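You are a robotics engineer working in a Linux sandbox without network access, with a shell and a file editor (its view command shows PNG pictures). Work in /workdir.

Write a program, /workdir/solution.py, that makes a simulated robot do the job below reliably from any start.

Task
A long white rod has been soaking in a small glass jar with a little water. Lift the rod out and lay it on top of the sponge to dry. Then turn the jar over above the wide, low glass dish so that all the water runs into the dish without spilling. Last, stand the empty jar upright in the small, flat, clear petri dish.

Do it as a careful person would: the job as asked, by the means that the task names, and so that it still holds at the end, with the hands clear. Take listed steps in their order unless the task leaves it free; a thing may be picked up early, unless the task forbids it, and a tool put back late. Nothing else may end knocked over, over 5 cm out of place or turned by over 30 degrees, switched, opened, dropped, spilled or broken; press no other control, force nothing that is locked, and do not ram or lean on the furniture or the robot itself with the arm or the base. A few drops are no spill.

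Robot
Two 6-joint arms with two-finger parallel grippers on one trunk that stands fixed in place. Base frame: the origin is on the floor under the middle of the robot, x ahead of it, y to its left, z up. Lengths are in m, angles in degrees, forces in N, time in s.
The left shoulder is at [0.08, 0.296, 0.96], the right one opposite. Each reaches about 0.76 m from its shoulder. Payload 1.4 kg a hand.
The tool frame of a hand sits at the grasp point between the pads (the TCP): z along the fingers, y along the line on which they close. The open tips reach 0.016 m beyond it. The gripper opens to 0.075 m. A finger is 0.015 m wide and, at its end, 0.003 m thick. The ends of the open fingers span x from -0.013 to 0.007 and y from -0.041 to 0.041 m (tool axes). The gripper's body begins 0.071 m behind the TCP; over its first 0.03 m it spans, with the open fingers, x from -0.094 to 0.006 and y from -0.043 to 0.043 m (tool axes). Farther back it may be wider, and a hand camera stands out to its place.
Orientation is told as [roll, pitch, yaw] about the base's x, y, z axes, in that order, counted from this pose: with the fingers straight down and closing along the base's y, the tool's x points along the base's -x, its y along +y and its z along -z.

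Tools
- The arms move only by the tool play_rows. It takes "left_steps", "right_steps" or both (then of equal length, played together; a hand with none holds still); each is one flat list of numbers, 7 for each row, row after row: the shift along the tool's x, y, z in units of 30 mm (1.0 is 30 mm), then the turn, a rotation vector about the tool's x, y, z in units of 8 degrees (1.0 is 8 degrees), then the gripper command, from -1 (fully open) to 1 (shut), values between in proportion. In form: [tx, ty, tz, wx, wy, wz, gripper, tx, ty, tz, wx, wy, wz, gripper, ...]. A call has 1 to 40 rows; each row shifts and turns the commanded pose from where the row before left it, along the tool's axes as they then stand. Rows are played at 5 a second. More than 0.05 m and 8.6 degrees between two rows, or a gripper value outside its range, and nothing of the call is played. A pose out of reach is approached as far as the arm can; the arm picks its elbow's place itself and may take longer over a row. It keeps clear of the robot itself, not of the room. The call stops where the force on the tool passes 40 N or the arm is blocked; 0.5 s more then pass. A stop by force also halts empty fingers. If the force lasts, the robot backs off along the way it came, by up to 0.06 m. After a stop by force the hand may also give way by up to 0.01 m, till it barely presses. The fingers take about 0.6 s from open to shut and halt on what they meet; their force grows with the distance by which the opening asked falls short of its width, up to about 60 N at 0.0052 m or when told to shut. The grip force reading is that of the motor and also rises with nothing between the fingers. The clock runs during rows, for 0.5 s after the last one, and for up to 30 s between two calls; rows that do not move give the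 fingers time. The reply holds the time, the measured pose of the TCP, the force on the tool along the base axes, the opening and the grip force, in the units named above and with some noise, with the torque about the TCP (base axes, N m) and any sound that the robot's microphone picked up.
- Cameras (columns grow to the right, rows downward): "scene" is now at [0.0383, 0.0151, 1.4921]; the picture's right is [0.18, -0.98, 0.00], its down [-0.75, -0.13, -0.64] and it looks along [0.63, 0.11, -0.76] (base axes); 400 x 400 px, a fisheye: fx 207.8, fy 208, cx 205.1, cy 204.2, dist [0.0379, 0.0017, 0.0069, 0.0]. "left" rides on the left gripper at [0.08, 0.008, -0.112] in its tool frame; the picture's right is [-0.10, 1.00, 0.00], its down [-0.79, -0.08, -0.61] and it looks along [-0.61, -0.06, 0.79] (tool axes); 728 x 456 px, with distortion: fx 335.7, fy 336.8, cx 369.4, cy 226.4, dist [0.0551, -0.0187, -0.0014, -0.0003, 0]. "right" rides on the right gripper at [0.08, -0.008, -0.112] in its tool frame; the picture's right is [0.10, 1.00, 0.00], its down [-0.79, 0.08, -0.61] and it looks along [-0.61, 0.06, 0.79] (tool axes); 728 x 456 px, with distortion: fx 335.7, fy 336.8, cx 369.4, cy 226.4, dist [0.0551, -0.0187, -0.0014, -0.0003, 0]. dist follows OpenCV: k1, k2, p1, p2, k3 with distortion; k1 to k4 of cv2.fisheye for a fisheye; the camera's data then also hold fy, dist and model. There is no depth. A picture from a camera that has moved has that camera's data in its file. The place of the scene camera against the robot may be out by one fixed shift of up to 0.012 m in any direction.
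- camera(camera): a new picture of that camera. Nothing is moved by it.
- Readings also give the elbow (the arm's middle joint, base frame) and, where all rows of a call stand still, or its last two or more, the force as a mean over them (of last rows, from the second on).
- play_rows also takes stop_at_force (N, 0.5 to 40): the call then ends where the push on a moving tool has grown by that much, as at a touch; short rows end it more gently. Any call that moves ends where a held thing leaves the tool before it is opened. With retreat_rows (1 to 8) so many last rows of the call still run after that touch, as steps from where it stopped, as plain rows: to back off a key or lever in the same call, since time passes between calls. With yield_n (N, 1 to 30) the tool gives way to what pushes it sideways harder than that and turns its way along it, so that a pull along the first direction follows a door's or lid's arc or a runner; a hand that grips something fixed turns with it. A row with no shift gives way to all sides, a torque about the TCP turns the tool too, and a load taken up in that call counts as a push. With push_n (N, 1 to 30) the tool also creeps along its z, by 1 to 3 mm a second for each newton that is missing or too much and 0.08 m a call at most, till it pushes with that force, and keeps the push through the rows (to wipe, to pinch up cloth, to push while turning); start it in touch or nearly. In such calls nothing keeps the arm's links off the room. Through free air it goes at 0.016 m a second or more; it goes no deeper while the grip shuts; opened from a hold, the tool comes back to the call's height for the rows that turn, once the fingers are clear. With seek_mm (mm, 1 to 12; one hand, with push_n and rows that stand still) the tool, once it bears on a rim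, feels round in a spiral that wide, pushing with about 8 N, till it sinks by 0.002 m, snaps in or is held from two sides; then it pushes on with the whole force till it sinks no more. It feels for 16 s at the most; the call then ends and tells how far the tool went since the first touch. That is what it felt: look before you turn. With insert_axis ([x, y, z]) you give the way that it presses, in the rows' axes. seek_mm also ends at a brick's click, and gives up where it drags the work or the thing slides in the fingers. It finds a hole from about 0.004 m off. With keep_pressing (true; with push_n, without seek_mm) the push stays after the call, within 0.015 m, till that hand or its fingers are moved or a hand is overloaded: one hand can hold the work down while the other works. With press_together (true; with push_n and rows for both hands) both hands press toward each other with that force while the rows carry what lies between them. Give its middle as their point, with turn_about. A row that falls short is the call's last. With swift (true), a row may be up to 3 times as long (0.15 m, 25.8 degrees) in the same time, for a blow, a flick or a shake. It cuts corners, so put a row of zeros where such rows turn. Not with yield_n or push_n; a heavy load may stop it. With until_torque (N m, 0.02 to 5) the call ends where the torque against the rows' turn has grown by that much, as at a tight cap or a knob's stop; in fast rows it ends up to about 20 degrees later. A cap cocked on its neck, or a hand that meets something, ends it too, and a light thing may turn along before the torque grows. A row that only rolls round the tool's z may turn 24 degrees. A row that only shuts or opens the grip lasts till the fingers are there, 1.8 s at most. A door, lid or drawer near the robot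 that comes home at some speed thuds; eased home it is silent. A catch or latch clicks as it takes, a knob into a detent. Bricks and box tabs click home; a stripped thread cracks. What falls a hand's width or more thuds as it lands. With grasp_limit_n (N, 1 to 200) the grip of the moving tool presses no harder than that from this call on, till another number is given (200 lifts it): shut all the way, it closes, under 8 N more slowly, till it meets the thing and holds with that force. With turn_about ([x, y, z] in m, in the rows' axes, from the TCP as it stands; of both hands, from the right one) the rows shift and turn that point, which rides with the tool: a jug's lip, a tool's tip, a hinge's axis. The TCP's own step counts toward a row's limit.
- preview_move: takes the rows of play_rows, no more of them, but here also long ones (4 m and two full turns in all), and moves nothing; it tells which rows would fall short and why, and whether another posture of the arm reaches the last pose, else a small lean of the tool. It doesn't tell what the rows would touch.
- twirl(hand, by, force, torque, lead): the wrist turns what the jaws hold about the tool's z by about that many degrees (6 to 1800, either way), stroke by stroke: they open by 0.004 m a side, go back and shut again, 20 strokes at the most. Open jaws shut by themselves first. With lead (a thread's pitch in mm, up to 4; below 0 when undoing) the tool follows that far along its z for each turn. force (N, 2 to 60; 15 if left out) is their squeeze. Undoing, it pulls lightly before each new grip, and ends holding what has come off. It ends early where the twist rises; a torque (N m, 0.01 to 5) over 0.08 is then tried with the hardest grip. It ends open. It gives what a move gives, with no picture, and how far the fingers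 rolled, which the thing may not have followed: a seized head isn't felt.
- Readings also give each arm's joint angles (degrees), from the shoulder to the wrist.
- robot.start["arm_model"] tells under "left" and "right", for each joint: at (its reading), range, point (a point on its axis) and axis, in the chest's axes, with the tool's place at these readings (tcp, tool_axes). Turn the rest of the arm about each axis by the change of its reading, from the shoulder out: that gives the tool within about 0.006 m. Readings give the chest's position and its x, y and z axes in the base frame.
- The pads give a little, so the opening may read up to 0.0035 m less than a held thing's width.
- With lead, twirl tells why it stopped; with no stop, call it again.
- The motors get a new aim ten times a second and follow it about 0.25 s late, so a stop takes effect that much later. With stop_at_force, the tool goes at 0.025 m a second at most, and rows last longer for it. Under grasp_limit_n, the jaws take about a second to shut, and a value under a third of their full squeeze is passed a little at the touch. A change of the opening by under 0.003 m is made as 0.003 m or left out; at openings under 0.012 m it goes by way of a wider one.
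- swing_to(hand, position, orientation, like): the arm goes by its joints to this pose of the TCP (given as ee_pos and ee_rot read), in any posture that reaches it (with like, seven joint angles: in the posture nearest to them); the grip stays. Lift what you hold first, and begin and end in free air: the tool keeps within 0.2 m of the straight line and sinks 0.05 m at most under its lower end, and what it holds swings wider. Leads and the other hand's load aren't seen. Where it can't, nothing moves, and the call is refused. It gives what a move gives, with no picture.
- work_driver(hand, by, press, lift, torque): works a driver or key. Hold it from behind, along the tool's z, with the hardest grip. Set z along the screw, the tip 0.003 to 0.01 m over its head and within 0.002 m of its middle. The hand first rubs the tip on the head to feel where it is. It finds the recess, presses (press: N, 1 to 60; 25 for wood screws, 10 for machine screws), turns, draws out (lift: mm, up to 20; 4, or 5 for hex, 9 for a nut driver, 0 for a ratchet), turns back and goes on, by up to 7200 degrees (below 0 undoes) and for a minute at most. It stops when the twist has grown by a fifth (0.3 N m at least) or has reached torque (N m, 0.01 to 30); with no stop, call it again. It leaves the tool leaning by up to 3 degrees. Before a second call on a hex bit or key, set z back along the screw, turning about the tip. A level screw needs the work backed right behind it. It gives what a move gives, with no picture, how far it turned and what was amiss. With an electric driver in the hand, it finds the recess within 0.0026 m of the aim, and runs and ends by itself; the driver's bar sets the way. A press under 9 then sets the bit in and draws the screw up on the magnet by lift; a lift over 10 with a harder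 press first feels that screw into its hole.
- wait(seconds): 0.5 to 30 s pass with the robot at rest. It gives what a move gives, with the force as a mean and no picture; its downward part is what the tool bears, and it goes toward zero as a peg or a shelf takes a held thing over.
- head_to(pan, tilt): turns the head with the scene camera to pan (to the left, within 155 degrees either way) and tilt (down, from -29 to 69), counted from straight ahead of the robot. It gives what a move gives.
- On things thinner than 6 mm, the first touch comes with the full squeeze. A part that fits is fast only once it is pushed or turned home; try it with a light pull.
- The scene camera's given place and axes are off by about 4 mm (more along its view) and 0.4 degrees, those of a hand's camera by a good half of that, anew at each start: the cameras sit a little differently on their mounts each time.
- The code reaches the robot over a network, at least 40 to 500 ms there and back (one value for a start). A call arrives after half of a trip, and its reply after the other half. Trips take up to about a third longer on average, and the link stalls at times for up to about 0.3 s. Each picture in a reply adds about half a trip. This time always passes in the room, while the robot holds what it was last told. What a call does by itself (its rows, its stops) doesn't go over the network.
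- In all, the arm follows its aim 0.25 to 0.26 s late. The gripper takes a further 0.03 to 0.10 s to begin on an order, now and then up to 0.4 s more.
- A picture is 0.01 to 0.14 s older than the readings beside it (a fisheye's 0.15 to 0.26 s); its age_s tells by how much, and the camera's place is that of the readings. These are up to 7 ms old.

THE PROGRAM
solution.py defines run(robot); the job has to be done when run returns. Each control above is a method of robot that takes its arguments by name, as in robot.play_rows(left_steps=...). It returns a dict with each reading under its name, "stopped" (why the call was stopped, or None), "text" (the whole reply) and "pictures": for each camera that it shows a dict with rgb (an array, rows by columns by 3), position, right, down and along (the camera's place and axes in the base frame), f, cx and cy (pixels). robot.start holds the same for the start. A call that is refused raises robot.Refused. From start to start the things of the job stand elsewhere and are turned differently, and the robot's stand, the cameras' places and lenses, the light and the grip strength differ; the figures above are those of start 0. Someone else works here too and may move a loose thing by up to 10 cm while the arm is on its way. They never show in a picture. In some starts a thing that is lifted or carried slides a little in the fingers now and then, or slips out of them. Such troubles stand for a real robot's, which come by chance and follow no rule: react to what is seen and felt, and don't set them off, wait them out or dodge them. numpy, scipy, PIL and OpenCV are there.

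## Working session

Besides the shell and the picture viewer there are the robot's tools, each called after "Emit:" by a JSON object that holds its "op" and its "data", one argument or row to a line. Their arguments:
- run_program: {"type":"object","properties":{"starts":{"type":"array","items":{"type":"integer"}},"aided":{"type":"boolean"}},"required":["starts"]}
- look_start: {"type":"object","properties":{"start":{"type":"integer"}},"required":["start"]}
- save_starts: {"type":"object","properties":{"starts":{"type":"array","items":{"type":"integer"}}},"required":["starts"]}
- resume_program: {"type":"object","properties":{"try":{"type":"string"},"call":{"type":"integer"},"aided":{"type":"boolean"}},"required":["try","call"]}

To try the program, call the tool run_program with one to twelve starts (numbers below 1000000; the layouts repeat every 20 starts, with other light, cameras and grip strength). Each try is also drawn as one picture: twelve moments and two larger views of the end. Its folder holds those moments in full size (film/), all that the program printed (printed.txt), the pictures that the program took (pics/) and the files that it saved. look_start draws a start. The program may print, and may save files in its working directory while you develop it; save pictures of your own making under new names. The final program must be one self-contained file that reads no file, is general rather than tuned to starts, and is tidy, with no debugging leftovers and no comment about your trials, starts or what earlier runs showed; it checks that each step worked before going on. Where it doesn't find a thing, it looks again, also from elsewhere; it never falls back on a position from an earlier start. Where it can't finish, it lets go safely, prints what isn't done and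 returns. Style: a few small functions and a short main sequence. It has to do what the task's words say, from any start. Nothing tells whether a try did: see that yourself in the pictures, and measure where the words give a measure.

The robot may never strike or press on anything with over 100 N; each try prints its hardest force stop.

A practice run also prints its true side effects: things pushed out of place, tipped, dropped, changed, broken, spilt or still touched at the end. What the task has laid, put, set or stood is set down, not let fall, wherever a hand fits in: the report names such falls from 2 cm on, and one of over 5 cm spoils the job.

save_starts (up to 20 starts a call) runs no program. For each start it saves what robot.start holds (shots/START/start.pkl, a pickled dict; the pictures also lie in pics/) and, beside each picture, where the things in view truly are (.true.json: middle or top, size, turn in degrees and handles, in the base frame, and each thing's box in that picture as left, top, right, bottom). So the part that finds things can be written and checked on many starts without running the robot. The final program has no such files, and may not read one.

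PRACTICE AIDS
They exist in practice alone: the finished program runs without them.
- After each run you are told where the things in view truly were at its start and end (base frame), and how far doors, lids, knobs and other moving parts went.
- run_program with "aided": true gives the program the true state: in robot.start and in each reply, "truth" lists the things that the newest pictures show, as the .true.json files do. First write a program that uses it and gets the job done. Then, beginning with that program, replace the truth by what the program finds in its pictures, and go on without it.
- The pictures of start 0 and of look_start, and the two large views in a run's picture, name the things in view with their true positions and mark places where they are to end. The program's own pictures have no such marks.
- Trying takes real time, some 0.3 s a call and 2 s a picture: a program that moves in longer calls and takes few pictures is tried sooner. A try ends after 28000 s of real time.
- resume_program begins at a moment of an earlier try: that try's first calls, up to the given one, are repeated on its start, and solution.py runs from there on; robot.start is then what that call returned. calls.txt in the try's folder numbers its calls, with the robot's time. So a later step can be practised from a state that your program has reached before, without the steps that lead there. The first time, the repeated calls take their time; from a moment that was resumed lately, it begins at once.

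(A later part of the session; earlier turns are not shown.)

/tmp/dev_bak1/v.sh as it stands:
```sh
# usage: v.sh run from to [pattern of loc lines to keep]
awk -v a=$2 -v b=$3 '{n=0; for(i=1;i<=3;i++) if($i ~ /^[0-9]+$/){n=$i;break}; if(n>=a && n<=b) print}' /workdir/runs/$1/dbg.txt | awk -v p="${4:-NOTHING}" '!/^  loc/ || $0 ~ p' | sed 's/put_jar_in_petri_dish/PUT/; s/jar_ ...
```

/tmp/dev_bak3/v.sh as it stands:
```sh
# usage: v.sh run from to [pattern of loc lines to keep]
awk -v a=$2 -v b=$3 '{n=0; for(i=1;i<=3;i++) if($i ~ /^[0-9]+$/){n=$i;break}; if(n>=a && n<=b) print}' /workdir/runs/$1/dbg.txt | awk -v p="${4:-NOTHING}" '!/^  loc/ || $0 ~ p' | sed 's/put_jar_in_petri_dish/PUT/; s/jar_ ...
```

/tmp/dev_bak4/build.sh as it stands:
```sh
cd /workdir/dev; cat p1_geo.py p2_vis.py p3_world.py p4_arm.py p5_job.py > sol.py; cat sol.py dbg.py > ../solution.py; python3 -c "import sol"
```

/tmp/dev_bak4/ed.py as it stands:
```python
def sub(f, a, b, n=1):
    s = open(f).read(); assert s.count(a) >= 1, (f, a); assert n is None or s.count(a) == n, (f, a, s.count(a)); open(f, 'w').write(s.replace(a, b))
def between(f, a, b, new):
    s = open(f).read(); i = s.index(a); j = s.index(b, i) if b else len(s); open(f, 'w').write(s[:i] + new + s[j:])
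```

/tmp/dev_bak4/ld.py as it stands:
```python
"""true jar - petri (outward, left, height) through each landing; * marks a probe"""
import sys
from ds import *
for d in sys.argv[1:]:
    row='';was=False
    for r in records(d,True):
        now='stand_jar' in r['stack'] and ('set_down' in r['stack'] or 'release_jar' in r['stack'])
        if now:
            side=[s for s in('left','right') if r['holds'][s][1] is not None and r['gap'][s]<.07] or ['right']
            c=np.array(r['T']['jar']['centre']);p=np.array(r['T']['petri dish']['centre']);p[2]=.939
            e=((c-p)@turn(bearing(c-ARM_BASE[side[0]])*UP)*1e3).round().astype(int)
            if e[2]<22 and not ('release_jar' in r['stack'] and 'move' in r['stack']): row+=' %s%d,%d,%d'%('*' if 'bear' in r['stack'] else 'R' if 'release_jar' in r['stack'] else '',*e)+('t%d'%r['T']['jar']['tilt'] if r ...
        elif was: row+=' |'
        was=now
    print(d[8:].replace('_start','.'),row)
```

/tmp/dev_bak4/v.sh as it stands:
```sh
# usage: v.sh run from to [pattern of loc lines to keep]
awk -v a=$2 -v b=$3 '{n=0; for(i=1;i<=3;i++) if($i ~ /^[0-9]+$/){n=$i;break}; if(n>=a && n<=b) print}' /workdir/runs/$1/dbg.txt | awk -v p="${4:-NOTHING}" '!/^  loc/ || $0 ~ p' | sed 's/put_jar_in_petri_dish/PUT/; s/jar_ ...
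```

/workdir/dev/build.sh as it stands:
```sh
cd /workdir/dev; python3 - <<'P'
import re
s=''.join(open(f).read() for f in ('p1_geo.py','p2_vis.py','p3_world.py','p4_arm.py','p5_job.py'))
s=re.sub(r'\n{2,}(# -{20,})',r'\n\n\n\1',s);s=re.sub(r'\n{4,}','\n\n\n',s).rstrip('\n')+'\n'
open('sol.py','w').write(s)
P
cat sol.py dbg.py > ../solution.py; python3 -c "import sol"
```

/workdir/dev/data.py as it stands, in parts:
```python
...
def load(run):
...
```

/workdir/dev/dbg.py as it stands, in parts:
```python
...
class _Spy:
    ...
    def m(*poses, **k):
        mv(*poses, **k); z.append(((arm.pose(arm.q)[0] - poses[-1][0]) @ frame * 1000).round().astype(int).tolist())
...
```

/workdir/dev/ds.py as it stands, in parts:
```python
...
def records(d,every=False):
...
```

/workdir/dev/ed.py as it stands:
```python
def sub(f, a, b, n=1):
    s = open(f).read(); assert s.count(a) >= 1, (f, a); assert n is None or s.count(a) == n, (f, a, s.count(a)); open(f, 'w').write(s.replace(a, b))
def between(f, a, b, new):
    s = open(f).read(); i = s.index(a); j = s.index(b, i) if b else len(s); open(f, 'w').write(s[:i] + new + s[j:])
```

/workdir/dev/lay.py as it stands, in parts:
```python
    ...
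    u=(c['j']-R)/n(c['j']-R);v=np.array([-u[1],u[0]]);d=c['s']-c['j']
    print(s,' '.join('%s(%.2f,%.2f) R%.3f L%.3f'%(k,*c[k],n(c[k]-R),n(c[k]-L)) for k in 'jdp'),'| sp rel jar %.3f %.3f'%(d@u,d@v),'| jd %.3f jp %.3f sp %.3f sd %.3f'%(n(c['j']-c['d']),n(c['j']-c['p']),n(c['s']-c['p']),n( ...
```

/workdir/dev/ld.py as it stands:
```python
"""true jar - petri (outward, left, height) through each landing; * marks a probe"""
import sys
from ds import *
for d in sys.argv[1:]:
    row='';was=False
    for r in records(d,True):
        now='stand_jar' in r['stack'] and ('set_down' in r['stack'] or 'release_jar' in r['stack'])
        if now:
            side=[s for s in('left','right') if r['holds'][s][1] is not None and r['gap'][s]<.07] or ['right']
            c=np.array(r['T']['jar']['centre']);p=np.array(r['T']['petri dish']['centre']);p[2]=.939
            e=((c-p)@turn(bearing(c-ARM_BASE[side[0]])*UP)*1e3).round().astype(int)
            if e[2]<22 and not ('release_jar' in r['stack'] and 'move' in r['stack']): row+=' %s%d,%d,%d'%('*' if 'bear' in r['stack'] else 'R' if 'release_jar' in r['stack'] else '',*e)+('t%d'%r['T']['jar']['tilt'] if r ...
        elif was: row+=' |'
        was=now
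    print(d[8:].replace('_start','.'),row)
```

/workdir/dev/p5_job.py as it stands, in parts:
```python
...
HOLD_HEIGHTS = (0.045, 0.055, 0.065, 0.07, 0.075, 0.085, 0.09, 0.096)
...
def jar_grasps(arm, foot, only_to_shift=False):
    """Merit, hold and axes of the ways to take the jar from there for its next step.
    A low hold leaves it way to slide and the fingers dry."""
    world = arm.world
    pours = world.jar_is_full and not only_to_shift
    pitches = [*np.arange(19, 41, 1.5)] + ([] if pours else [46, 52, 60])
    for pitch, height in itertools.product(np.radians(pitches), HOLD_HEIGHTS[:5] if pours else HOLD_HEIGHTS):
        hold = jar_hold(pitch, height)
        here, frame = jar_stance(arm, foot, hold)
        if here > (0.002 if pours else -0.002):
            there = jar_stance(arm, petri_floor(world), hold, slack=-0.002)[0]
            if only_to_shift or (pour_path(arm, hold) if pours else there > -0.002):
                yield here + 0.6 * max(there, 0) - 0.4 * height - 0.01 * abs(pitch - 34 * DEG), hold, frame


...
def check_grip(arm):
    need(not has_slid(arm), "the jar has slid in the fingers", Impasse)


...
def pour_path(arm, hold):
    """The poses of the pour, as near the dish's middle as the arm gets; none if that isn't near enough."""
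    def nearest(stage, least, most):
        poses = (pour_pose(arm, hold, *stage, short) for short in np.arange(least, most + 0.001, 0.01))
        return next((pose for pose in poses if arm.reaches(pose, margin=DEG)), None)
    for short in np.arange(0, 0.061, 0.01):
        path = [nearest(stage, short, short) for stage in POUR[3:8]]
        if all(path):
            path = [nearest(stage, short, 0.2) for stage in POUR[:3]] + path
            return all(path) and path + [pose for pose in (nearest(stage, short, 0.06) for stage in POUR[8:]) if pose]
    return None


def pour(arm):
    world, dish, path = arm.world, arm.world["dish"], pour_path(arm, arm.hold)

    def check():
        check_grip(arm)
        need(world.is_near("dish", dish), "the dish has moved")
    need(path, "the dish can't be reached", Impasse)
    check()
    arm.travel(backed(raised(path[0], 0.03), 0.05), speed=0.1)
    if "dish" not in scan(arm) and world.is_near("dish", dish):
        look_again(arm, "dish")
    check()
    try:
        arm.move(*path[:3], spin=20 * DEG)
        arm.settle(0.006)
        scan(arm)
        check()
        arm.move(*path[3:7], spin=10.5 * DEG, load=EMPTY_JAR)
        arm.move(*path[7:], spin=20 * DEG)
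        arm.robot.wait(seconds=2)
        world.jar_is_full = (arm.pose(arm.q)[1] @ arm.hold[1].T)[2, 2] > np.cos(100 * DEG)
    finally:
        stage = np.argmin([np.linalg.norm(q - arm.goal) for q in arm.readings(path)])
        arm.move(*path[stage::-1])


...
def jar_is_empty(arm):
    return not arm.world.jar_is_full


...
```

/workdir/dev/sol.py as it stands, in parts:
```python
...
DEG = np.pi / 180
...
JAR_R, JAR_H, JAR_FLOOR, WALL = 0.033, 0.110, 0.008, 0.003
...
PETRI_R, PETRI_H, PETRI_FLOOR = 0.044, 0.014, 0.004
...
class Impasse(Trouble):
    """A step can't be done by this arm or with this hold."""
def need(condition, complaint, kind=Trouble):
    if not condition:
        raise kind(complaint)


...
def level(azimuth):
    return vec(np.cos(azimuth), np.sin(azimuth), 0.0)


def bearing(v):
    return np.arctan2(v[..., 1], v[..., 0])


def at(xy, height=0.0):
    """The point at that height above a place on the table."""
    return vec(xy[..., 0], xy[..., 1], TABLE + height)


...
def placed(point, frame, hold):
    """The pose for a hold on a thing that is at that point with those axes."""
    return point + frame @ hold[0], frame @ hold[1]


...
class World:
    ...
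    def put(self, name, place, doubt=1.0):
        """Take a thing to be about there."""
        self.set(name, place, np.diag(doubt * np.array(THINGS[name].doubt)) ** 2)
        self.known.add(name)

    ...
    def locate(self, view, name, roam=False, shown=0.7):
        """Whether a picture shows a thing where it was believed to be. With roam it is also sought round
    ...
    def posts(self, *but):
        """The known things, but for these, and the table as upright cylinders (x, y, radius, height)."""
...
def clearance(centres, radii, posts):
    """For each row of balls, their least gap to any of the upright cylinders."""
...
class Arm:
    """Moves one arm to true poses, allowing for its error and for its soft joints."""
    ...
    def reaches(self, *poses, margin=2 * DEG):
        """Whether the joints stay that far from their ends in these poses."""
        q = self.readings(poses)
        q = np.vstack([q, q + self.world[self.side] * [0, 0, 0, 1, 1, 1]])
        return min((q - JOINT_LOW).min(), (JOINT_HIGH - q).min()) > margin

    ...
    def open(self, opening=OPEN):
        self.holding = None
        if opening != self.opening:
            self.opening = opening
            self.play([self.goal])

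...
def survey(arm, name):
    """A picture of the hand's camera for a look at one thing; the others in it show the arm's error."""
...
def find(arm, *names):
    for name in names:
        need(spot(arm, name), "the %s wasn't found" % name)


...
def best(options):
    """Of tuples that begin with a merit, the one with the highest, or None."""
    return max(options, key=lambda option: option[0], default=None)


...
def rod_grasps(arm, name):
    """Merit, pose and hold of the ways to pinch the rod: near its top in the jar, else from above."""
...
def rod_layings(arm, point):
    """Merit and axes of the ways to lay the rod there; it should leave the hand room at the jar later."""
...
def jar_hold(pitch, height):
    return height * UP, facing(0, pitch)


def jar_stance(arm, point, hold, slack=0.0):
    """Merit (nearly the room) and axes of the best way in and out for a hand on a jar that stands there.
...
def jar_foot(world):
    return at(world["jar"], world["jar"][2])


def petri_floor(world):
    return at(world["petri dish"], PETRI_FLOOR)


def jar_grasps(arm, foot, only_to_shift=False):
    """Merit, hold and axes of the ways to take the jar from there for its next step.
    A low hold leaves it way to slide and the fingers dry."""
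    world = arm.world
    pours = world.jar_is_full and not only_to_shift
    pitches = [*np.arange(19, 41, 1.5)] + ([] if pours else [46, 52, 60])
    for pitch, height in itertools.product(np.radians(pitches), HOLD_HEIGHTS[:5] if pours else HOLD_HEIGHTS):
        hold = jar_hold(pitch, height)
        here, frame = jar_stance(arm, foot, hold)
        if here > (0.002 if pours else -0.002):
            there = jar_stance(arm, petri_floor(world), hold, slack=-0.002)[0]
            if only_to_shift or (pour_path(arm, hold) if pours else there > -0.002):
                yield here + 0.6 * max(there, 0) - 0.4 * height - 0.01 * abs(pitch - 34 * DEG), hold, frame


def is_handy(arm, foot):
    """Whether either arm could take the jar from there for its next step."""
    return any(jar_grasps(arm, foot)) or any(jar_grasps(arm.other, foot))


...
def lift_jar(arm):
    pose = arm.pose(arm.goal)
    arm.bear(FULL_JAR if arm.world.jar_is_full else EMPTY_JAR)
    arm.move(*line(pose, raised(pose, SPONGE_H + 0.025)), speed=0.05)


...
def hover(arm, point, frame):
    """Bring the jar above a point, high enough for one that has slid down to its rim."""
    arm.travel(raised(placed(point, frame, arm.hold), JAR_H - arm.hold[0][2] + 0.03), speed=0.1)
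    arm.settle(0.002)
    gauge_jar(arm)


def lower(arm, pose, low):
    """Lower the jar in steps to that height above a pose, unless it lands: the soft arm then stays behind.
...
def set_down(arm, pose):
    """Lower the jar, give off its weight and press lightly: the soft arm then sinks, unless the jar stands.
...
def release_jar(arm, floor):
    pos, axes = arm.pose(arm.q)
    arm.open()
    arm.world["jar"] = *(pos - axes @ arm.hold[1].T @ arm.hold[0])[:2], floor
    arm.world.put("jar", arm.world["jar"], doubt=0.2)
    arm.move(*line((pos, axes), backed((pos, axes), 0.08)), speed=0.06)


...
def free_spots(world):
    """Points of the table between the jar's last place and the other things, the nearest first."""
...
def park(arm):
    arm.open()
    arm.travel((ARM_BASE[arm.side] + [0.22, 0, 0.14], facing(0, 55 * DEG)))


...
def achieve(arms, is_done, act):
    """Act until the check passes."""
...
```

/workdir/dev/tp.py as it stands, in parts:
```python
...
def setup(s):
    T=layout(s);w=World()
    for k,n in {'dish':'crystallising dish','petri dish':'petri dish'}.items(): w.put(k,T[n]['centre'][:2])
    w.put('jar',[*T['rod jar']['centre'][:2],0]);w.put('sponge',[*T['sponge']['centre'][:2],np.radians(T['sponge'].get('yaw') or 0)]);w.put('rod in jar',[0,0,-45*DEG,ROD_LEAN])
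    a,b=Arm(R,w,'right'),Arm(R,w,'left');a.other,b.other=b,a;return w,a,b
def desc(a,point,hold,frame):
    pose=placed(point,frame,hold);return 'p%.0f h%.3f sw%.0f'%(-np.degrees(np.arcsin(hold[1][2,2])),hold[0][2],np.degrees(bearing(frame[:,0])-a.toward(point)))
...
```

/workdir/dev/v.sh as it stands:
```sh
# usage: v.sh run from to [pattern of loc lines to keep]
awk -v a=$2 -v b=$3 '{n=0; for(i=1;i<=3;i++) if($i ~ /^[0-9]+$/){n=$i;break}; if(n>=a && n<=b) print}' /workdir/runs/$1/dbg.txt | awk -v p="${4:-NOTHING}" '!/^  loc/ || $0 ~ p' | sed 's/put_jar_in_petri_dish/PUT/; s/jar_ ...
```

```bash
cd /workdir/dev; sh v.sh 056_start123 56 186 | grep -v "^ settle" | grep -v "find>spot" | cut -c1-130; python3 ld.py ../runs/056* | cut -c1-220; grep -h "gauge \|stands" ../runs/056_start119/dbg.txt ../runs/056_start122/dbg.txt | cut -c1-110
```

```text
TROUBLE 57 the jar can't be taken to its next place
== 58 130.3 start_afresh>park
== 62 146.2 empty_jar>take_jar
== 70 174.0 empty_jar>take_jar>lift_jar
 ~ 71 rod jar [0.672, 0.02, 0.99] tilt 0
== 72 179.8 empty_jar>pour
 ~ 72 rod jar [0.618, 0.215, 1.136] tilt 4
 ~ 74 rod jar [0.675, 0.18, 1.079] tilt 46
 ~ 76 rod jar [0.671, 0.192, 1.055] tilt 99
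 ~ 77 rod jar [0.666, 0.208, 1.096] tilt 120
 ~ 79 rod jar [0.659, 0.21, 1.09] tilt 3
== 80 215.3 empty_jar>let_go>put_jar_by>hover
 ~ 80 rod jar [0.659, 0.027, 1.03] tilt 0
 ~ 81 rod jar [0.66, 0.028, 1.021] tilt 1
 gauge 82 [0.5] None hold [-1.5 1.3 43.6] pitch 37.3 roll 0.3 jar at [0.666 0.02 1.025] tilt 2.9
== 83 225.3 empty_jar>let_go>put_jar_by>set_down>set_down>lower>lower
 ~ 83 rod jar [0.654, 0.03, 0.999] tilt 5
 ~ 84 rod jar [0.656, 0.029, 1.001] tilt 4
 ~ 85 rod jar [0.66, 0.027, 0.985] tilt 5
 ~ 86 rod jar [0.661, 0.027, 0.991] tilt 4
 ~ 87 rod jar [0.664, 0.026, 0.978] tilt 5
 ~ 88 rod jar [0.667, 0.025, 0.975] tilt 4
 ~ 89 rod jar [0.669, 0.024, 0.958] tilt 5
 ~ 90 rod jar [0.67, 0.023, 0.948] tilt 5
 ~ 91 rod jar [0.669, 0.023, 0.942] tilt 6
 ~ 92 rod jar [0.671, 0.022, 0.938] tilt 5
 ~ 93 rod jar [0.674, 0.021, 0.937] tilt 4
 ~ 94 rod jar [0.676, 0.02, 0.937] tilt 3
 lower 82 0.0 [[-17, 0, -17], [-14, 1, -8], [-10, 0, -15], [-8, 1, -3], [-5, 0, -7], [-2, 0, -3], [0, 1, -11], [-1, 1, -14], [-1, 
== 95 255.7 empty_jar>let_go>put_jar_by>set_down>set_down
 ~ 97 rod jar [0.672, 0.022, 0.937] tilt 4
 stands 97 2.1
== 98 263.1 empty_jar>let_go>put_jar_by>release_jar
 ~ 98 rod jar [0.676, 0.022, 0.935] tilt 0
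TROUBLE 108 the jar can't be taken to its next place
== 109 283.9 start_afresh>park
== 119 312.3 PUT>take_jar
 ~ 119 rod jar [0.717, 0.076, 0.935] tilt 0
TROUBLE 124 the jar has moved
TROUBLE 133 the jar can't be taken to its next place
== 134 346.9 start_afresh>park
== 144 376.4 PUT>take_jar
 ~ 153 rod jar [0.716, 0.074, 0.935] tilt 0
== 154 404.1 PUT>take_jar>lift_jar
 ~ 155 rod jar [0.724, 0.072, 0.935] tilt 0
 ! 155 stopped in row 7 (left hand): the held thing left the tool; the commanded pose is now the measured one
TROUBLE 156 the left arm stopped: the jar slipped out
== 170 435.6 PUT>take_jar
== 179 460.5 PUT>take_jar>lift_jar
 ~ 179 rod jar [0.726, 0.071, 0.935] tilt 0
 ~ 180 rod jar [0.707, 0.077, 0.972] tilt 1
 ~ 181 rod jar [0.732, -0.042, 0.912] tilt 90
 ! 181 stopped in row 7 (left hand): the held thing left the tool; the commanded pose is now the measured one
TROUBLE 182 the left arm stopped: the jar slipped out
056.106  -1,0,18 0,0,12 0,0,6 0,0,1 0,1,1 *0,1,1 *0,1,1 R2,1,0 |
056.115  -1,0,20 -1,0,16 -1,0,9 -2,1,2 0,0,2 *-2,1,0 *-2,1,0 R-2,1,0 |
056.118  2,-1,11 2,0,5 2,-1,2 1,0,1 *1,0,1 *1,0,1 R2,0,0 |
056.119  3,-3,20 2,-3,2 4,-2,1 3,-3,1 *2,-3,1 *2,-3,1 | 0,-2,17 0,-2,8 1,-2,0 1,-2,0 *1,-1,0 *1,-2,0 R1,-1,0 |
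056.122  0,-6,20 0,-7,6 2,-6,2 0,-6,0 -2,-6,15 *-3,-4,1 *-3,-4,1 -1,-5,1 *-3,-3,1 *-3,-3,1 | -2,-3,12 -2,-3,1 -1,-3,1 -2,-4,0 -2,-3,0 *-2,-3,0 *-2,-3,0 R-2,-4,0 |
056.123 
056.125  8,-2,19 8,-2,13 8,-2,7 8,-2,5 *3,-2,0 *3,-2,0 R2,-1,0 |
056.131  -2,-2,21 -2,-2,15 -1,-2,7 0,-2,3 -2,-2,1 *-2,-2,0 *-2,-2,0 R-2,-2,0 |
056.137  8,3,17 8,3,8 8,3,4 8,2,3 *6,2,1 *6,2,1 R5,2,0 |
056.146  0,1,20 1,1,13 1,1,6 0,1,4 *-3,1,0 *-3,1,0 R-2,1,0 |
  gauge 79 [0.73] None hold [ 0.1  2.2 56.2] pitch 34.0 roll -0.1 jar at [ 0.538 -0.2    1.023] tilt 0.2
  stands 94 7.0
  gauge 99 [0.65] None hold [ 0.8  2.1 69.7] pitch 34.6 roll -0.1 jar at [ 0.602 -0.062  1.006] tilt 0.7
  stands 111 2.2
  gauge 138 [0.68] None hold [-1.4  2.  46.1] pitch 34.6 roll 0.2 jar at [ 0.542 -0.198  1.032] tilt 1.1
  stands 154 -0.4
  gauge 74 [0.77] None hold [-5.9  0.3 47.2] pitch 32.5 roll 1.4 jar at [ 0.65  -0.009  1.029] tilt 2.3
  stands 89 -0.1
  gauge 120 [0.45] None hold [-0.7  0.3 96. ] pitch 23.8 roll -0.3 jar at [ 0.73  -0.108  0.981] tilt 0.7
  stands 133 8.1
  gauge 140 [0.43] None hold [-1.5  0.3 96. ] pitch 23.2 roll -0.2 jar at [ 0.645 -0.014  0.983] tilt 0.1
  stands 149 6.0
  gauge 177 [0.52] None hold [-0.4  0.7 91.8] pitch 23.5 roll 0.0 jar at [ 0.73  -0.109  0.988] tilt 0.1
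  stands 188 4.7
```

```bash
cd /workdir/dev; cat so.py; python3 so.py ../runs/03* ../runs/04[01]* ../runs/05[156]* 2>&1 | cut -c1-200; grep -n "==" ../runs/056_start123/dbg.txt | awk '$2>=179 && $2<=183' | cut -c1-100
```

```text
"""every loss of the jar: how high the hand was above its grasp, how fast it went sideways, how the jar ended"""
import sys,os
from ds import *
for d in sys.argv[1:]:
    if not os.path.exists(d+'/log.pkl'): continue
    try: R=list(records(d,True))
    except Exception as e: continue
    for i,r in enumerate(R):
        m=re.search(r'stopped in row (\d+) \((\w+) hand\): the held thing left',r['reply']['text'])
        if not m: continue
        side=m[2];g=max(j for j in range(i) if 'grasp' in R[j]['stack'])
        p=lambda j:np.array(R[j]['reply'][side+'_ee_pos'])
        T0=R[g]['T'].get('jar');T1=R[min(i+2,len(R)-1)]['T'].get('jar')
        print(d[8:].replace('_start','.'),r['n'],[s for s in r['stack'] if s in('lift_jar','pour','hover','take_jar','take_rod','lay_rod')][:1],'row',m[1],'hand from',((p(i-1)-p(g))*1e3).round(),'to',((p(i)-p(g))*1e3).round(),'t %.1f..%.1f'%(R[i-1]['reply']['clock']-R[g]['reply']['clock'],r['reply']['clock']-R[g]['reply']['clock']),T0 and (np.subtract(T1['centre'],T0['centre'])*1e3).round(),T1 and T1.get('tilt'))
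032.2 135 [] row 9 hand from [-0.  0. 18.] to [-63. -99. 221.] t 6.6..9.4 [ 244.  874. -902.] 90
037.26 65 ['take_jar'] row 10 hand from [-0. -1.  1.] to [ 8.  2. 83.] t 2.6..5.6 [0. 5. 0.] 0
040.11 62 ['lift_jar'] row 10 hand from [1. 0. 1.] to [ 5.  4. 74.] t 2.6..5.2 [11.  4.  0.] 0
040.22 123 ['lift_jar'] row 7 hand from [1. 0. 1.] to [ 5.  2. 60.] t 2.8..4.9 [-2. -2.  0.] 0
040.26 61 ['lift_jar'] row 13 hand from [ 0. -1.  1.] to [ 6.  3. 65.] t 2.6..6.4 [1. 0. 0.] 0
040.26 108 ['hover'] row 6 hand from [ 2.  1. 56.] to [-16.  -7. 139.] t 5.9..8.1 [-18.  -4.   0.] 0
041.11 61 ['lift_jar'] row 11 hand from [0. 0. 1.] to [ 6.  3. 74.] t 2.6..5.3 [8. 4. 0.] 0
041.14 71 ['pour'] row 5 hand from [-2.  0. 62.] to [-28.  21. 140.] t 6.3..8.5 [ 43.  67. -23.] 91
041.26 224 ['lift_jar'] row 11 hand from [ 0. -0.  1.] to [ 7.  4. 78.] t 2.6..5.7 [15.  5.  0.] 0
041.5 64 ['pour'] row 6 hand from [ 1.  0. 56.] to [-35. -18. 145.] t 5.8..8.6 [ 90.   6. -23.] 91
056.123 155 ['lift_jar'] row 7 hand from [0. 1. 2.] to [-2.  1. 67.] t 2.6..5.2 [ 8. -2.  0.] 0
056.123 181 [] row 7 hand from [-14.   5.  40.] to [-106.  -60.   98.] t 5.8..7.9 [   7. -113.  -23.] 90
307:== 179 460.5 put_jar_in_petri_dish>take_jar>lift_jar
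310:== 181 466.3 put_jar_in_petri_dish>stand_jar>find>spot><genexpr>
314:== 183 469.2 jar_is_in_petri_dish>find>spot><genexpr>
```

```bash
cd /workdir/dev; python3 - <<'E'
from ed import *
between('p5_job.py','def stand_jar','# ---------------------------------------------------------------- the job','''def petri_frame(arm):
    """The axes with which the held jar is to stand in the petri dish."""
    room, frame = jar_stance(arm, petri_floor(arm.world), arm.hold, slack=0.006)
    need(room > -0.006, "the petri dish can't be reached", Impasse)
    return frame


def stand_jar(arm):
    """A jar that lands early has slid or is on the petri dish's rim; it is taken afresh.
    The allowance grows a little each time, since the arm may also misread its height."""
    world = arm.world

    def target():
        return petri_floor(world) + 0.002 * frame[:, 0]  # the loaded hand droops toward the robot
    petri_frame(arm)  # out of reach, it isn't worth a look
    find(arm, "petri dish")
    frame = petri_frame(arm)
    hover(arm, target(), frame)
    lower(arm, placed(target(), frame, arm.hold), 0.025)
    world.locate(survey(arm, "petri dish"), "petri dish", shown=0.4)
    if set_down(arm, placed(target(), frame, arm.hold)) > 0.006 + 0.001 * world.early_landings:
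        world.early_landings += 1
        lift_jar(arm)
        raise Impasse("the jar didn't get down to the petri dish's floor")
    release_jar(arm, PETRI_FLOOR)


''')
E
sh build.sh; grep -n "^def put_jar_by" -A10 sol.py; cat tp3.py | head -50
```

```text
1145:def put_jar_by(arm):
1146-    plans = [(*jar_stance(arm, point, arm.hold, slack=0.01), point) for point in free_spots(arm.world)]
1147-    _, frame, point = next((plan for plan in plans if plan[0] > -0.003 and is_handy(arm, plan[2])), best(plans))
1148-    need(frame is not None, "there is no free spot for the jar")
1149-    hover(arm, point, frame)
1150-    set_down(arm, placed(point, frame, arm.hold))
1151-    release_jar(arm, 0.0)
1152-
1153-
1154-def let_go(arm):
1155-    """Set down whatever is held."""
"""feasibility of the plan when one thing is moved by up to 10 cm"""
from tp import *
import sys
rng=np.random.default_rng(int(sys.argv[1]))
def overlap(w,name):
    r={'jar':JAR_R,'dish':DISH_R,'petri dish':PETRI_R,'sponge':.05}[name]
    return clearance(at(w[name],.005)[None],r,[p for p in w.posts(name,'rod in jar','rod on sponge')[1:]])<.015
for it in range(int(sys.argv[2])):
    s=rng.integers(20);t=time.time()
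    while 1:
        w,a,l=setup(s);name=rng.choice(['jar','dish','petri dish','sponge']);d=rng.uniform(.04,.1)*level(rng.uniform(0,7))[:2]
        v=w[name];v[:2]+=d;w[name]=v
        if not overlap(w,name):break
    row='%d %s %s R%.2f L%.2f'%(s,name,v[:2].round(2),*[np.hypot(*(v[:2]-ARM_BASE[k][:2])) for k in('right','left')])
    ok=False
    for arm in (a,l):
        g=best(rod_grasps(arm,'rod in jar'))
        if not g: continue
        arm.holding,arm.hold='rod',g[2];w.known.discard('rod in jar');top=at(w['sponge'],.036)
        p=best(rod_layings(arm,top));arm.holding=None
        if p: ok=True;break
        w.known.add('rod in jar');row+=' [lay fails %s]'%arm.side
    if not ok: print(row,'ROD FAIL',flush=True);continue
    w.put('rod on sponge',[0,0,0,0,bearing(p[1][:,0])]);foot=at(w['jar']);bad=False
    for full in (True,False):
        w.jar_is_full=full
        if is_handy(a,foot): continue
        row+=' relay(%s)'%('full' if full else 'empty');done=False
        for arm in (a,l):
            p=best(jar_grasps(arm,foot,True))
            if not p: continue
            arm.hold=p[1]
            for pt in free_spots(w):
                if jar_stance(arm,pt,arm.hold,slack=.01)[0]>-.003 and is_handy(a,pt): foot=pt;done=True;break
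            if done: w['jar']=*foot[:2],0;break
        if not done: row+=' FAIL';break
    print(row,'%.0fs'%(time.time()-t),flush=True)
```

Emit:
{"op": "run_program", "data": {
  "starts": [123,143,163,142,162,157],
  "aided": true
}}

```text
start 123: the program ran to its end; ended at 626 s after 233 calls; force stops 0; side effects: none; picture: runs/057_start123/film.png
truly, at the start (base frame, m): white stirring rod middle [0.686, 0.007, 0.98], turned -45.0 degrees; sponge middle [0.584, -0.048, 0.896]; rod jar middle [0.672, 0.021, 0.935], turned -45.0 degrees; crystallising dish middle [0.658, 0.223, 0.922], turned 50.0 degrees; petri dish middle [0.627, -0.176, 0.887], turned 38.0 degrees; lab wipes box middle [0.581, 0.504, 1.051], turned -56.0 degrees; masking tape roll middle [0.806, -0.22, 0.904], turned -45.0 degrees
truly, at the end (base frame, m): white stirring rod middle [0.588, -0.053, 0.916], turned 49.0 degrees; sponge middle [0.584, -0.048, 0.896]; rod jar middle [0.745, -0.049, 0.935], turned -61.0 degrees; crystallising dish middle [0.658, 0.223, 0.922], turned 50.0 degrees; petri dish middle [0.627, -0.176, 0.887], turned 38.0 degrees; lab wipes box middle [0.581, 0.504, 1.051], turned -56.0 degrees
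trouble at 55 the jar can't be taken to its next place
trouble at 107 the jar can't be taken to its next place
trouble at 126 the jar has moved
trouble at 135 the jar can't be taken to its next place
trouble at 145 the jar can't be taken to its next place
trouble at 155 the jar can't be taken to its next place
trouble at 165 the jar can't be taken to its next place
trouble at 175 the jar can't be taken to its next place
trouble at 185 the jar can't be taken to its next place
trouble at 195 the jar can't be taken to its next place
trouble at 205 the jar can't be taken to its next place
trouble at 215 the jar can't be taken to its next place
trouble at 225 the jar can't be taken to its next place
trouble at 232 the jar can't be taken to its next place
Not done: stand the jar in the petri dish; see that the rod still lies on the sponge (the jar can't be taken to its next place).

start 143: the program ran to its end; ended at 445 s after 156 calls; force stops 0; side effects: none; picture: runs/057_start143/film.png
truly, at the start (base frame, m): white stirring rod middle [0.686, 0.007, 0.98], turned -45.0 degrees; sponge middle [0.584, -0.048, 0.896]; rod jar middle [0.672, 0.021, 0.935], turned -45.0 degrees; crystallising dish middle [0.658, 0.223, 0.922], turned 50.0 degrees; petri dish middle [0.627, -0.176, 0.887], turned 38.0 degrees; lab wipes box middle [0.581, 0.504, 1.051], turned -56.0 degrees; masking tape roll middle [0.806, -0.22, 0.904], turned -45.0 degrees
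truly, at the end (base frame, m): white stirring rod middle [0.587, -0.054, 0.916], turned 48.0 degrees; sponge middle [0.584, -0.048, 0.896]; rod jar middle [0.632, -0.178, 0.939], turned -63.0 degrees; crystallising dish middle [0.658, 0.223, 0.922], turned 50.0 degrees; petri dish middle [0.629, -0.176, 0.887], turned 38.0 degrees; lab wipes box middle [0.581, 0.504, 1.051], turned -56.0 degrees
trouble at 53 the jar can't be taken to its next place
trouble at 107 the jar can't be taken to its next place

start 163: the program ran to its end; ended at 431 s after 159 calls; force stops 0; side effects: none; picture: runs/057_start163/film.png
truly, at the start (base frame, m): white stirring rod middle [0.686, 0.007, 0.98], turned -45.0 degrees; sponge middle [0.584, -0.048, 0.896]; rod jar middle [0.672, 0.021, 0.935], turned -45.0 degrees; crystallising dish middle [0.658, 0.223, 0.922], turned 50.0 degrees; petri dish middle [0.627, -0.176, 0.887], turned 38.0 degrees; lab wipes box middle [0.581, 0.504, 1.051], turned -56.0 degrees; masking tape roll middle [0.806, -0.22, 0.904], turned -45.0 degrees
truly, at the end (base frame, m): white stirring rod middle [0.585, -0.048, 0.916], turned 50.0 degrees; sponge middle [0.584, -0.049, 0.896]; rod jar middle [0.629, -0.177, 0.939], turned -61.0 degrees; crystallising dish middle [0.658, 0.223, 0.922], turned 50.0 degrees; petri dish middle [0.628, -0.176, 0.887], turned 38.0 degrees; lab wipes box middle [0.581, 0.504, 1.051], turned -56.0 degrees
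trouble at 54 the jar can't be taken to its next place
trouble at 105 the jar can't be taken to its next place

start 142: the program ran to its end; ended at 435 s after 144 calls; force stops 0; side effects: none; picture: runs/057_start142/film.png
truly, at the start (base frame, m): white stirring rod middle [0.651, -0.029, 0.98], turned -45.0 degrees; sponge middle [0.583, -0.146, 0.896]; rod jar middle [0.636, -0.014, 0.935], turned -45.0 degrees; crystallising dish middle [0.583, 0.156, 0.922], turned -42.0 degrees; petri dish middle [0.728, -0.108, 0.887], turned 132.0 degrees; lab wipes box middle [0.545, 0.468, 1.051], turned -56.0 degrees; masking tape roll middle [0.771, -0.255, 0.904], turned -45.0 degrees
truly, at the end (base frame, m): white stirring rod middle [0.586, -0.153, 0.916], turned 29.0 degrees; sponge middle [0.583, -0.146, 0.896]; rod jar middle [0.731, -0.111, 0.939], turned -57.0 degrees; crystallising dish middle [0.583, 0.156, 0.922], turned -42.0 degrees; petri dish middle [0.729, -0.107, 0.887], turned 132.0 degrees; lab wipes box middle [0.545, 0.468, 1.051], turned -56.0 degrees

start 162: the program ran to its end; ended at 403 s after 162 calls; force stops 0; side effects: none; picture: runs/057_start162/film.png
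truly, at the start (base frame, m): white stirring rod middle [0.651, -0.029, 0.98], turned -45.0 degrees; sponge middle [0.583, -0.146, 0.896]; rod jar middle [0.636, -0.014, 0.935], turned -45.0 degrees; crystallising dish middle [0.583, 0.156, 0.922], turned -42.0 degrees; petri dish middle [0.728, -0.108, 0.887], turned 132.0 degrees; lab wipes box middle [0.545, 0.468, 1.051], turned -56.0 degrees; masking tape roll middle [0.771, -0.255, 0.904], turned -45.0 degrees
truly, at the end (base frame, m): white stirring rod middle [0.583, -0.154, 0.916], turned 28.0 degrees; sponge middle [0.583, -0.146, 0.896]; rod jar middle [0.724, -0.115, 0.939], turned -62.0 degrees; crystallising dish middle [0.583, 0.156, 0.922], turned -42.0 degrees; petri dish middle [0.728, -0.109, 0.887], turned 131.0 degrees; lab wipes box middle [0.545, 0.468, 1.051], turned -56.0 degrees
trouble at 109 the jar has moved

start 157: the program ran to its end; ended at 315 s after 109 calls; force stops 0; side effects: none; picture: runs/057_start157/film.png
truly, at the start (base frame, m): white stirring rod middle [0.651, 0.042, 0.98], turned -45.0 degrees; sponge middle [0.535, -0.008, 0.896]; rod jar middle [0.636, 0.057, 0.935], turned -45.0 degrees; crystallising dish middle [0.562, 0.251, 0.922], turned -45.0 degrees; petri dish middle [0.574, -0.164, 0.887], turned 51.0 degrees; lab wipes box middle [0.545, 0.539, 1.051], turned -56.0 degrees; masking tape roll middle [0.771, -0.184, 0.904], turned -45.0 degrees; yellow spray bottle middle [0.715, -0.571, 1.06], turned -10.0 degrees
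truly, at the end (base frame, m): white stirring rod middle [0.537, -0.013, 0.916], turned 38.0 degrees; sponge middle [0.535, -0.008, 0.896]; rod jar middle [0.568, -0.168, 0.939], turned -63.0 degrees; crystallising dish middle [0.562, 0.251, 0.922], turned -45.0 degrees; petri dish middle [0.569, -0.166, 0.887], turned 51.0 degrees; lab wipes box middle [0.545, 0.539, 1.051], turned -56.0 degrees
```

```bash
cd /workdir/dev; cat tp.py | head -24; cat > mv.py <<'E'
import sys,re,os,glob,numpy as np
n=0
for d in sorted(glob.glob('../runs/0[2-5]*')):
    if not os.path.exists(d+'/log.pkl') or int(d[8:11])<30 or d[8:11] in('052','053','054'): continue
    import pickle
    try: st,L=pickle.load(open(d+'/log.pkl','rb'))
    except Exception: continue
    if len(L)<80 or st.get('clock',0)>1: continue
    n+=1;T={t['name']:t for t in st.get('truth',[])};out=''
    for e in L:
        for t in e['reply'].get('truth',[]):
            o=T.get(t['name']);T[t['name']]=t
            if o and t['name'] in('sponge','rod jar','petri dish','crystallising dish') and abs(o['centre'][2]-t['centre'][2])<.001 and t['centre'][2]<.94 and np.hypot(*np.subtract(o['centre'],t['centre'])[:2])>.025:
                out+=' %d %s %s>%s'%(e['n'],t['name'][-9:],o['centre'][:2],t['centre'][:2])
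    if out: print(d[8:].replace('_start','.'),out)
print(n)
E
python3 mv.py; python3 - <<'E'
from ds import *
R=list(records('../runs/057_start123',True));r=R[-8];w=world(r);w.jar_is_full=False
class Rb: start=pickle.load(open('../runs/057_start123/log.pkl','rb'))[0]
for side in('right','left'):
    a=Arm(Rb,w,side);print(side,w['jar'],w.known)
    for h in(.075,.09,.096):
        print(h,[(p,round(jar_stance(a,jar_foot(w),jar_hold(p*DEG,h))[0]*1000)) for p in(10,13,16,19,22,25)])
E
```

```text
import time,sys
from sol import *
from lay import layout
np.set_printoptions(precision=3,suppress=True,linewidth=170)
class R: start={s+k:v for s,y in (('right',-.3),('left',.3)) for k,v in (('_ee_rot',[0,0,0]),('_ee_pos',[.3,y,.9]),('_finger_gap',.07))}
def setup(s):
    T=layout(s);w=World()
    for k,n in {'dish':'crystallising dish','petri dish':'petri dish'}.items(): w.put(k,T[n]['centre'][:2])
    w.put('jar',[*T['rod jar']['centre'][:2],0]);w.put('sponge',[*T['sponge']['centre'][:2],np.radians(T['sponge'].get('yaw') or 0)]);w.put('rod in jar',[0,0,-45*DEG,ROD_LEAN])
    a,b=Arm(R,w,'right'),Arm(R,w,'left');a.other,b.other=b,a;return w,a,b
def desc(a,point,hold,frame):
    pose=placed(point,frame,hold);return 'p%.0f h%.3f sw%.0f'%(-np.degrees(np.arcsin(hold[1][2,2])),hold[0][2],np.degrees(bearing(frame[:,0])-a.toward(point)))
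if __name__=='__main__':
  for s in map(int,sys.argv[1:]) if sys.argv[1:] else range(20):
    t=time.time();w,a,l=setup(s)
    g=best(rod_grasps(a,'rod in jar'));row='%d rod %s'%(s,np.degrees(a.readings([g[1]])[0]).round().astype(int))
    a.holding,a.hold='rod',g[2];w.known.discard('rod in jar');top=at(w['sponge'],.036)
    m,fr=best(rod_layings(a,top));row+=' lay m%.1f az%.0f %s'%(m,np.degrees(bearing(fr[:,0])),np.degrees(a.readings([placed(top,fr,a.hold)])[0]).round().astype(int))
    a.holding=None;w.put('rod on sponge',[0,0,0,0,bearing(fr[:,0])])
    for arm,full in ((a,True),(l,True),(a,False)):
        w.jar_is_full=full;p=best(jar_grasps(arm,at(w['jar'])))
        if not p: row+=' | %s none'%arm.side;continue
        here=jar_stance(arm,at(w['jar']),p[1]);there=jar_stance(arm,petri_floor(w),p[1])
        row+=' | %s %s here %.0f there %.0f'%(arm.side,desc(arm,at(w['jar']),p[1],p[2]),here[0]*1e3,there[0]*1e3)
032.2  107 rod jar [0.648, -0.013]>[0.578, -0.022]
032.22  62 sing dish [0.583, 0.156]>[0.659, 0.173]
037.2  104 rod jar [0.638, -0.017]>[0.711, -0.014]
038.22  99 rod jar [0.634, -0.017]>[0.695, 0.033]
039.11  84 etri dish [0.595, -0.235]>[0.647, -0.23] 90 etri dish [0.654, -0.229]>[0.625, -0.234]
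039.14  86 etri dish [0.568, -0.167]>[0.625, -0.155] 92 etri dish [0.631, -0.153]>[0.596, -0.164]
040.18  103 rod jar [0.643, -0.013]>[0.685, -0.093]
040.22  99 rod jar [0.638, -0.016]>[0.582, -0.007]
055.106  198 rod jar [0.638, -0.085]>[0.695, -0.058]
055.115  118 rod jar [0.601, 0.02]>[0.642, -0.062]
055.119  119 rod jar [0.599, -0.048]>[0.605, -0.144]
056.123  119 rod jar [0.676, 0.022]>[0.717, 0.076]
057.123  118 rod jar [0.68, 0.021]>[0.745, -0.049]
057.162  104 rod jar [0.638, -0.016]>[0.696, 0.015]
93
right [ 7.49394374e-01 -4.93581871e-02  5.67701535e-04] {'jar', 'rod on sponge', 'petri dish', 'dish', 'sponge'}
0.075 [(10, -12), (13, -7), (16, -4), (19, -1000), (22, -1000), (25, -1000)]
0.09 [(10, -6), (13, -2), (16, -1000), (19, -1000), (22, -1000), (25, -1000)]
0.096 [(10, -6), (13, -2), (16, -1000), (19, -1000), (22, -1000), (25, -1000)]
left [ 7.49394374e-01 -4.93581871e-02  5.67701535e-04] {'jar', 'rod on sponge', 'petri dish', 'dish', 'sponge'}
0.075 [(10, -1000), (13, -1000), (16, -1000), (19, -1000), (22, -1000), (25, -1000)]
0.09 [(10, -1000), (13, -1000), (16, -1000), (19, -1000), (22, -1000), (25, -1000)]
0.096 [(10, -1000), (13, -1000), (16, -1000), (19, -1000), (22, -1000), (25, -1000)]
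```

```bash
cd /workdir/dev; cat > tp5.py <<'E'
"""can the empty jar be brought to the petri dish after it was moved by 5 to 10 cm?"""
import sys,re
src=open('sol.py').read()
if sys.argv[1]=='low': src=src.replace('[46, 52, 60]','[10, 13, 16, 46, 52, 60]')
import types;m=types.ModuleType('sol');exec(src,m.__dict__);sys.modules['sol']=m
from tp import *
rng=np.random.default_rng(1);out=[]
for s in (2,3,2,3,17,5,8,12):
    w,a,l=setup(s);g=best(rod_grasps(a,'rod in jar'));a.holding,a.hold='rod',g[2];w.known.discard('rod in jar')
    p=best(rod_layings(a,at(w['sponge'],.036)));a.holding=None;w.put('rod on sponge',[0,0,0,0,bearing(p[1][:,0])]);w.jar_is_full=False;home=w['jar'][:2].copy();row=''
    for it in range(14):
        while 1:
            xy=home+rng.uniform(.055,.1)*level(rng.uniform(0,2*np.pi))[:2]
            if clearance(at(xy,.005)[None],JAR_R,w.posts('jar')[1:])>.015: break
        w['jar']=*xy,0;foot=at(xy);c='X'
        if is_handy(a,foot): c='.'
        else:
            for arm in (a,l):
                p=best(jar_grasps(arm,foot,True))
                if not p: continue
                arm.hold=p[1];c='x'
                if any(jar_stance(arm,pt,arm.hold,slack=.01)[0]>-.003 and is_handy(a,pt) for pt in free_spots(w)): c='r';break
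        row+=c+('(%.2f,%.2f)'%tuple(xy) if c in 'xX' else '')
    print(s,row,flush=True)
E
export OMP_NUM_THREADS=1 OPENBLAS_NUM_THREADS=1
time (python3 tp5.py now > /tmp/o1 & python3 tp5.py low > /tmp/o2; wait); cat /tmp/o1; echo; cat /tmp/o2
```

```text
2 .........r....
3 X(0.74,-0.02)r.....X(0.74,0.01)X(0.74,-0.01)r.X(0.73,-0.02).r
2 ...X(0.73,-0.00)....r.....
3 X(0.76,0.05)X(0.74,-0.00)rrX(0.77,0.02)rX(0.75,0.05)r.r.X(0.73,-0.01)X(0.75,0.04)X(0.76,0.05)
17 ..............
5 ............r.
8 ....X(0.75,-0.04)X(0.73,-0.01)..X(0.77,-0.05)..X(0.73,-0.01)..
12 ..............

2 ..............
3 ..............
2 ...r..........
3 ....X(0.77,0.02).........
17 ..............
5 ..............
8 .....X(0.73,-0.01)..X(0.77,-0.05)..X(0.73,-0.01)..
12 ..............
real	2m42.555s
user	4m11.777s
sys	0m0.124s
```

```bash
cd /workdir/dev; python3 - <<'E'
from ed import *
sub('tp5.py',"import types;","if sys.argv[1]=='shift': src=src.replace('[46, 52, 60])','[46, 52, 60]) + [10, 13, 16] * only_to_shift')\nimport types;")
E
export OMP_NUM_THREADS=1 OPENBLAS_NUM_THREADS=1
cat > tp6.py <<'E'
import sys
src=open('sol.py').read()
if sys.argv[1]=='low': src=src.replace('[46, 52, 60]','[10, 13, 16, 46, 52, 60]')
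import types;m=types.ModuleType('sol');exec(src,m.__dict__);sys.modules['sol']=m
from tp import *
for s in range(20):
    w,a,l=setup(s);g=best(rod_grasps(a,'rod in jar'));a.holding,a.hold='rod',g[2];w.known.discard('rod in jar')
    p=best(rod_layings(a,at(w['sponge'],.036)));a.holding=None;w.put('rod on sponge',[0,0,0,0,bearing(p[1][:,0])]);w.jar_is_full=False;row=''
    for arm in(a,l):
        p=best(jar_grasps(arm,at(w['jar'])))
        row+=' %s %s'%(arm.side[0],p and desc(arm,at(w['jar']),p[1],p[2])+' m%.0f'%(p[0]*1e3))
    print(s,row,end=' |')
E
python3 tp5.py shift > /tmp/o1 & python3 tp6.py low > /tmp/o2; wait; cat /tmp/o1; echo; cat /tmp/o2
```

```text
2 .........r....
3 rr.....rrr.r.r
2 ...r....r.....
3 rrrrX(0.77,0.02)rrr.r.rrr
17 ..............
5 ............r.
8 ....rX(0.73,-0.01)..X(0.77,-0.05)..X(0.73,-0.01)..
12 ..............

0  r p46 h0.045 sw0 m6 l None |1  r p34 h0.045 sw-0 m8 l None |2  r p26 h0.096 sw-5 m-15 l None |3  r p29 h0.085 sw0 m-9 l p13 h0.090 sw0 m-21 |4  r p34 h0.045 sw5 m7 l p31 h0.070 sw-5 m-8 |5  r p40 h0.065 sw-0 m-1 l None |6  r p34 h0.045 sw10 m6 l None |7  r p38 h0.045 sw-30 m-1 l None |8  r p37 h0.065 sw0 m-1 l None |9  r p37 h0.045 sw10 m6 l p28 h0.065 sw-0 m-8 |10  r p36 h0.045 sw-0 m7 l p40 h0.055 sw-5 m0 |11  r p34 h0.045 sw5 m7 l None |12  r p40 h0.065 sw-0 m-1 l None |13  r p46 h0.045 sw0 m6 l None |14  r p34 h0.045 sw-0 m8 l p29 h0.085 sw-5 m-10 |15  r p34 h0.045 sw0 m8 l p46 h0.045 sw30 m-1 |16  r p46 h0.045 sw0 m6 l None |17  r p34 h0.070 sw0 m-5 l p31 h0.045 sw5 m-1 |18  r p34 h0.045 sw-0 m8 l p28 h0.090 sw-5 m-12 |19  r p37 h0.045 sw5 m6 l p29 h0.090 sw10 m-13 |
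```

```bash
cd /workdir/dev; python3 - <<'E'
from ed import *
sub('p5_job.py','''    A low hold leaves it way to slide and the fingers dry."""
    world = arm.world
    pours = world.jar_is_full and not only_to_shift
    pitches = [*np.arange(19, 41, 1.5)] + ([] if pours else [46, 52, 60])
    for pitch, height in itertools.product(np.radians(pitches), HOLD_HEIGHTS[:5] if pours else HOLD_HEIGHTS):''','''    A low hold leaves it way to slide; a flat hand reaches farthest, but has little room."""
    world = arm.world
    pours = world.jar_is_full and not only_to_shift
    pitches = [*np.arange(19, 41, 1.5)] + ([] if pours else [46, 52, 60]) + ([10, 13, 16] if only_to_shift else [])
    for pitch, height in itertools.product(np.radians(pitches), HOLD_HEIGHTS):''')
sub('p5_job.py','''    """The poses of the pour, as near the dish's middle as the arm gets; none if that isn't near enough."""
''','''    """The poses of the pour, as near the dish's middle as the arm gets; none if that isn't near enough,
    or if the fingers would be in the water's way."""
''')
sub('p5_job.py','''        return next((pose for pose in poses if arm.reaches(pose, margin=DEG)), None)
    for short''','''        return next((pose for pose in poses if arm.reaches(pose, margin=DEG)), None)
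    if hold[0][2] > JAR_H - 0.03:
        return None
    for short''')
sub('p5_job.py','''    pour(arm)
    check_grip(arm)
''','''    pour(arm)
    need(jar_is_empty(arm), "the jar wasn't turned far enough", Impasse)
    check_grip(arm)
''')
E
sh build.sh; cat mkres.py; grep -n "^==" ../runs/057_start123/dbg.txt | awk '$2>=124 && $2<=147' | cut -c1-90
```

```text
"""mkres.py RUN CALL side file: a solution.py that takes up the logged state after that call and runs test(arm, arms) of the file"""
import sys,base64
from aim import *
run_,n,side,f=sys.argv[1],int(sys.argv[2]),sys.argv[3],sys.argv[4]
d='../runs/'+run_
st,L=pickle.load(open(d+'/log.pkl','rb'))
e=L[n]  # state noted after call n+1 is the state before its reply was used
A={s:qof(st,s) for s in('left','right')};Q=dict(A);G={'left':-1,'right':-1}
for x in L[:n]:
    for s in Q:
        if s+'_ee_pos' in x['reply']: Q[s]=qof(x['reply'],s)
for x,s,qa,q,lo,dp in aims(d):
    if x['n']<=n: A[s]=qa;G[s]=x['args'][s+'_steps'][-1]
keep={k:v for k,v in st.items() if k.startswith(('left_','right_'))}
S=dict(mean=e['mean'].tolist(),cov=e['cov'].tolist(),known=list(e['known']),aim={s:A[s].tolist() for s in A},q={s:Q[s].tolist() for s in Q},grip=G,start=keep,holds={s:(h[0],h[1] and [x.tolist() for x in h[1]]) for s,h in e['holds'].items()})
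open('../solution.py','w').write(open('sol.py').read()+open('dbg.py').read()+'\n_ST=%r\n'%S+open(f).read()+'''
def _run(robot):
    world=World();world.mean[:]=_ST['mean'];world.cov[:]=_ST['cov'];world.known=set(_ST['known'])
    now=robot.start;robot.start=_ST['start']
    arms=[Arm(robot,world,s) for s in (%r,%r)]
    arms[0].other,arms[1].other=arms[1],arms[0]
    for a in arms:
        a.q=a.goal=a.last_viewed=np.array(_ST['q'][a.side]);a.aim=np.array(_ST['aim'][a.side]);a.opening=(1-_ST['grip'][a.side])*OPEN/2
        a.holding,h=_ST['holds'][a.side];a.hold=h and tuple(np.array(x) for x in h);a.gap=a.first_gap=now.get(a.side+'_finger_gap',.075)
    test(arms[0],arms)
'''%(side,'left' if side=='right' else 'right'))
225:== 127 334.2 jar_is_in_petri_dish>find>spot><genexpr>
239:== 133 347.1 put_jar_in_petri_dish>take_jar>find>spot><genexpr>
247:== 136 353.0 start_afresh>park
248:== 137 363.9 jar_is_in_petri_dish>find>spot><genexpr>
261:== 143 375.3 put_jar_in_petri_dish>take_jar>find>spot><genexpr>
269:== 146 381.4 start_afresh>park
270:== 147 392.9 jar_is_in_petri_dish>find>spot><genexpr>
```

```bash
cd /workdir/dev; cat > t_far.py <<'E'
def test(arm, arms):
    arm.world.jar_is_full = False
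    achieve(arms, jar_is_in_petri_dish, put_jar_in_petri_dish)
    park(arms[0])
E
python3 mkres.py 057_start123 132 right t_far.py
```

```text
(no output)
```

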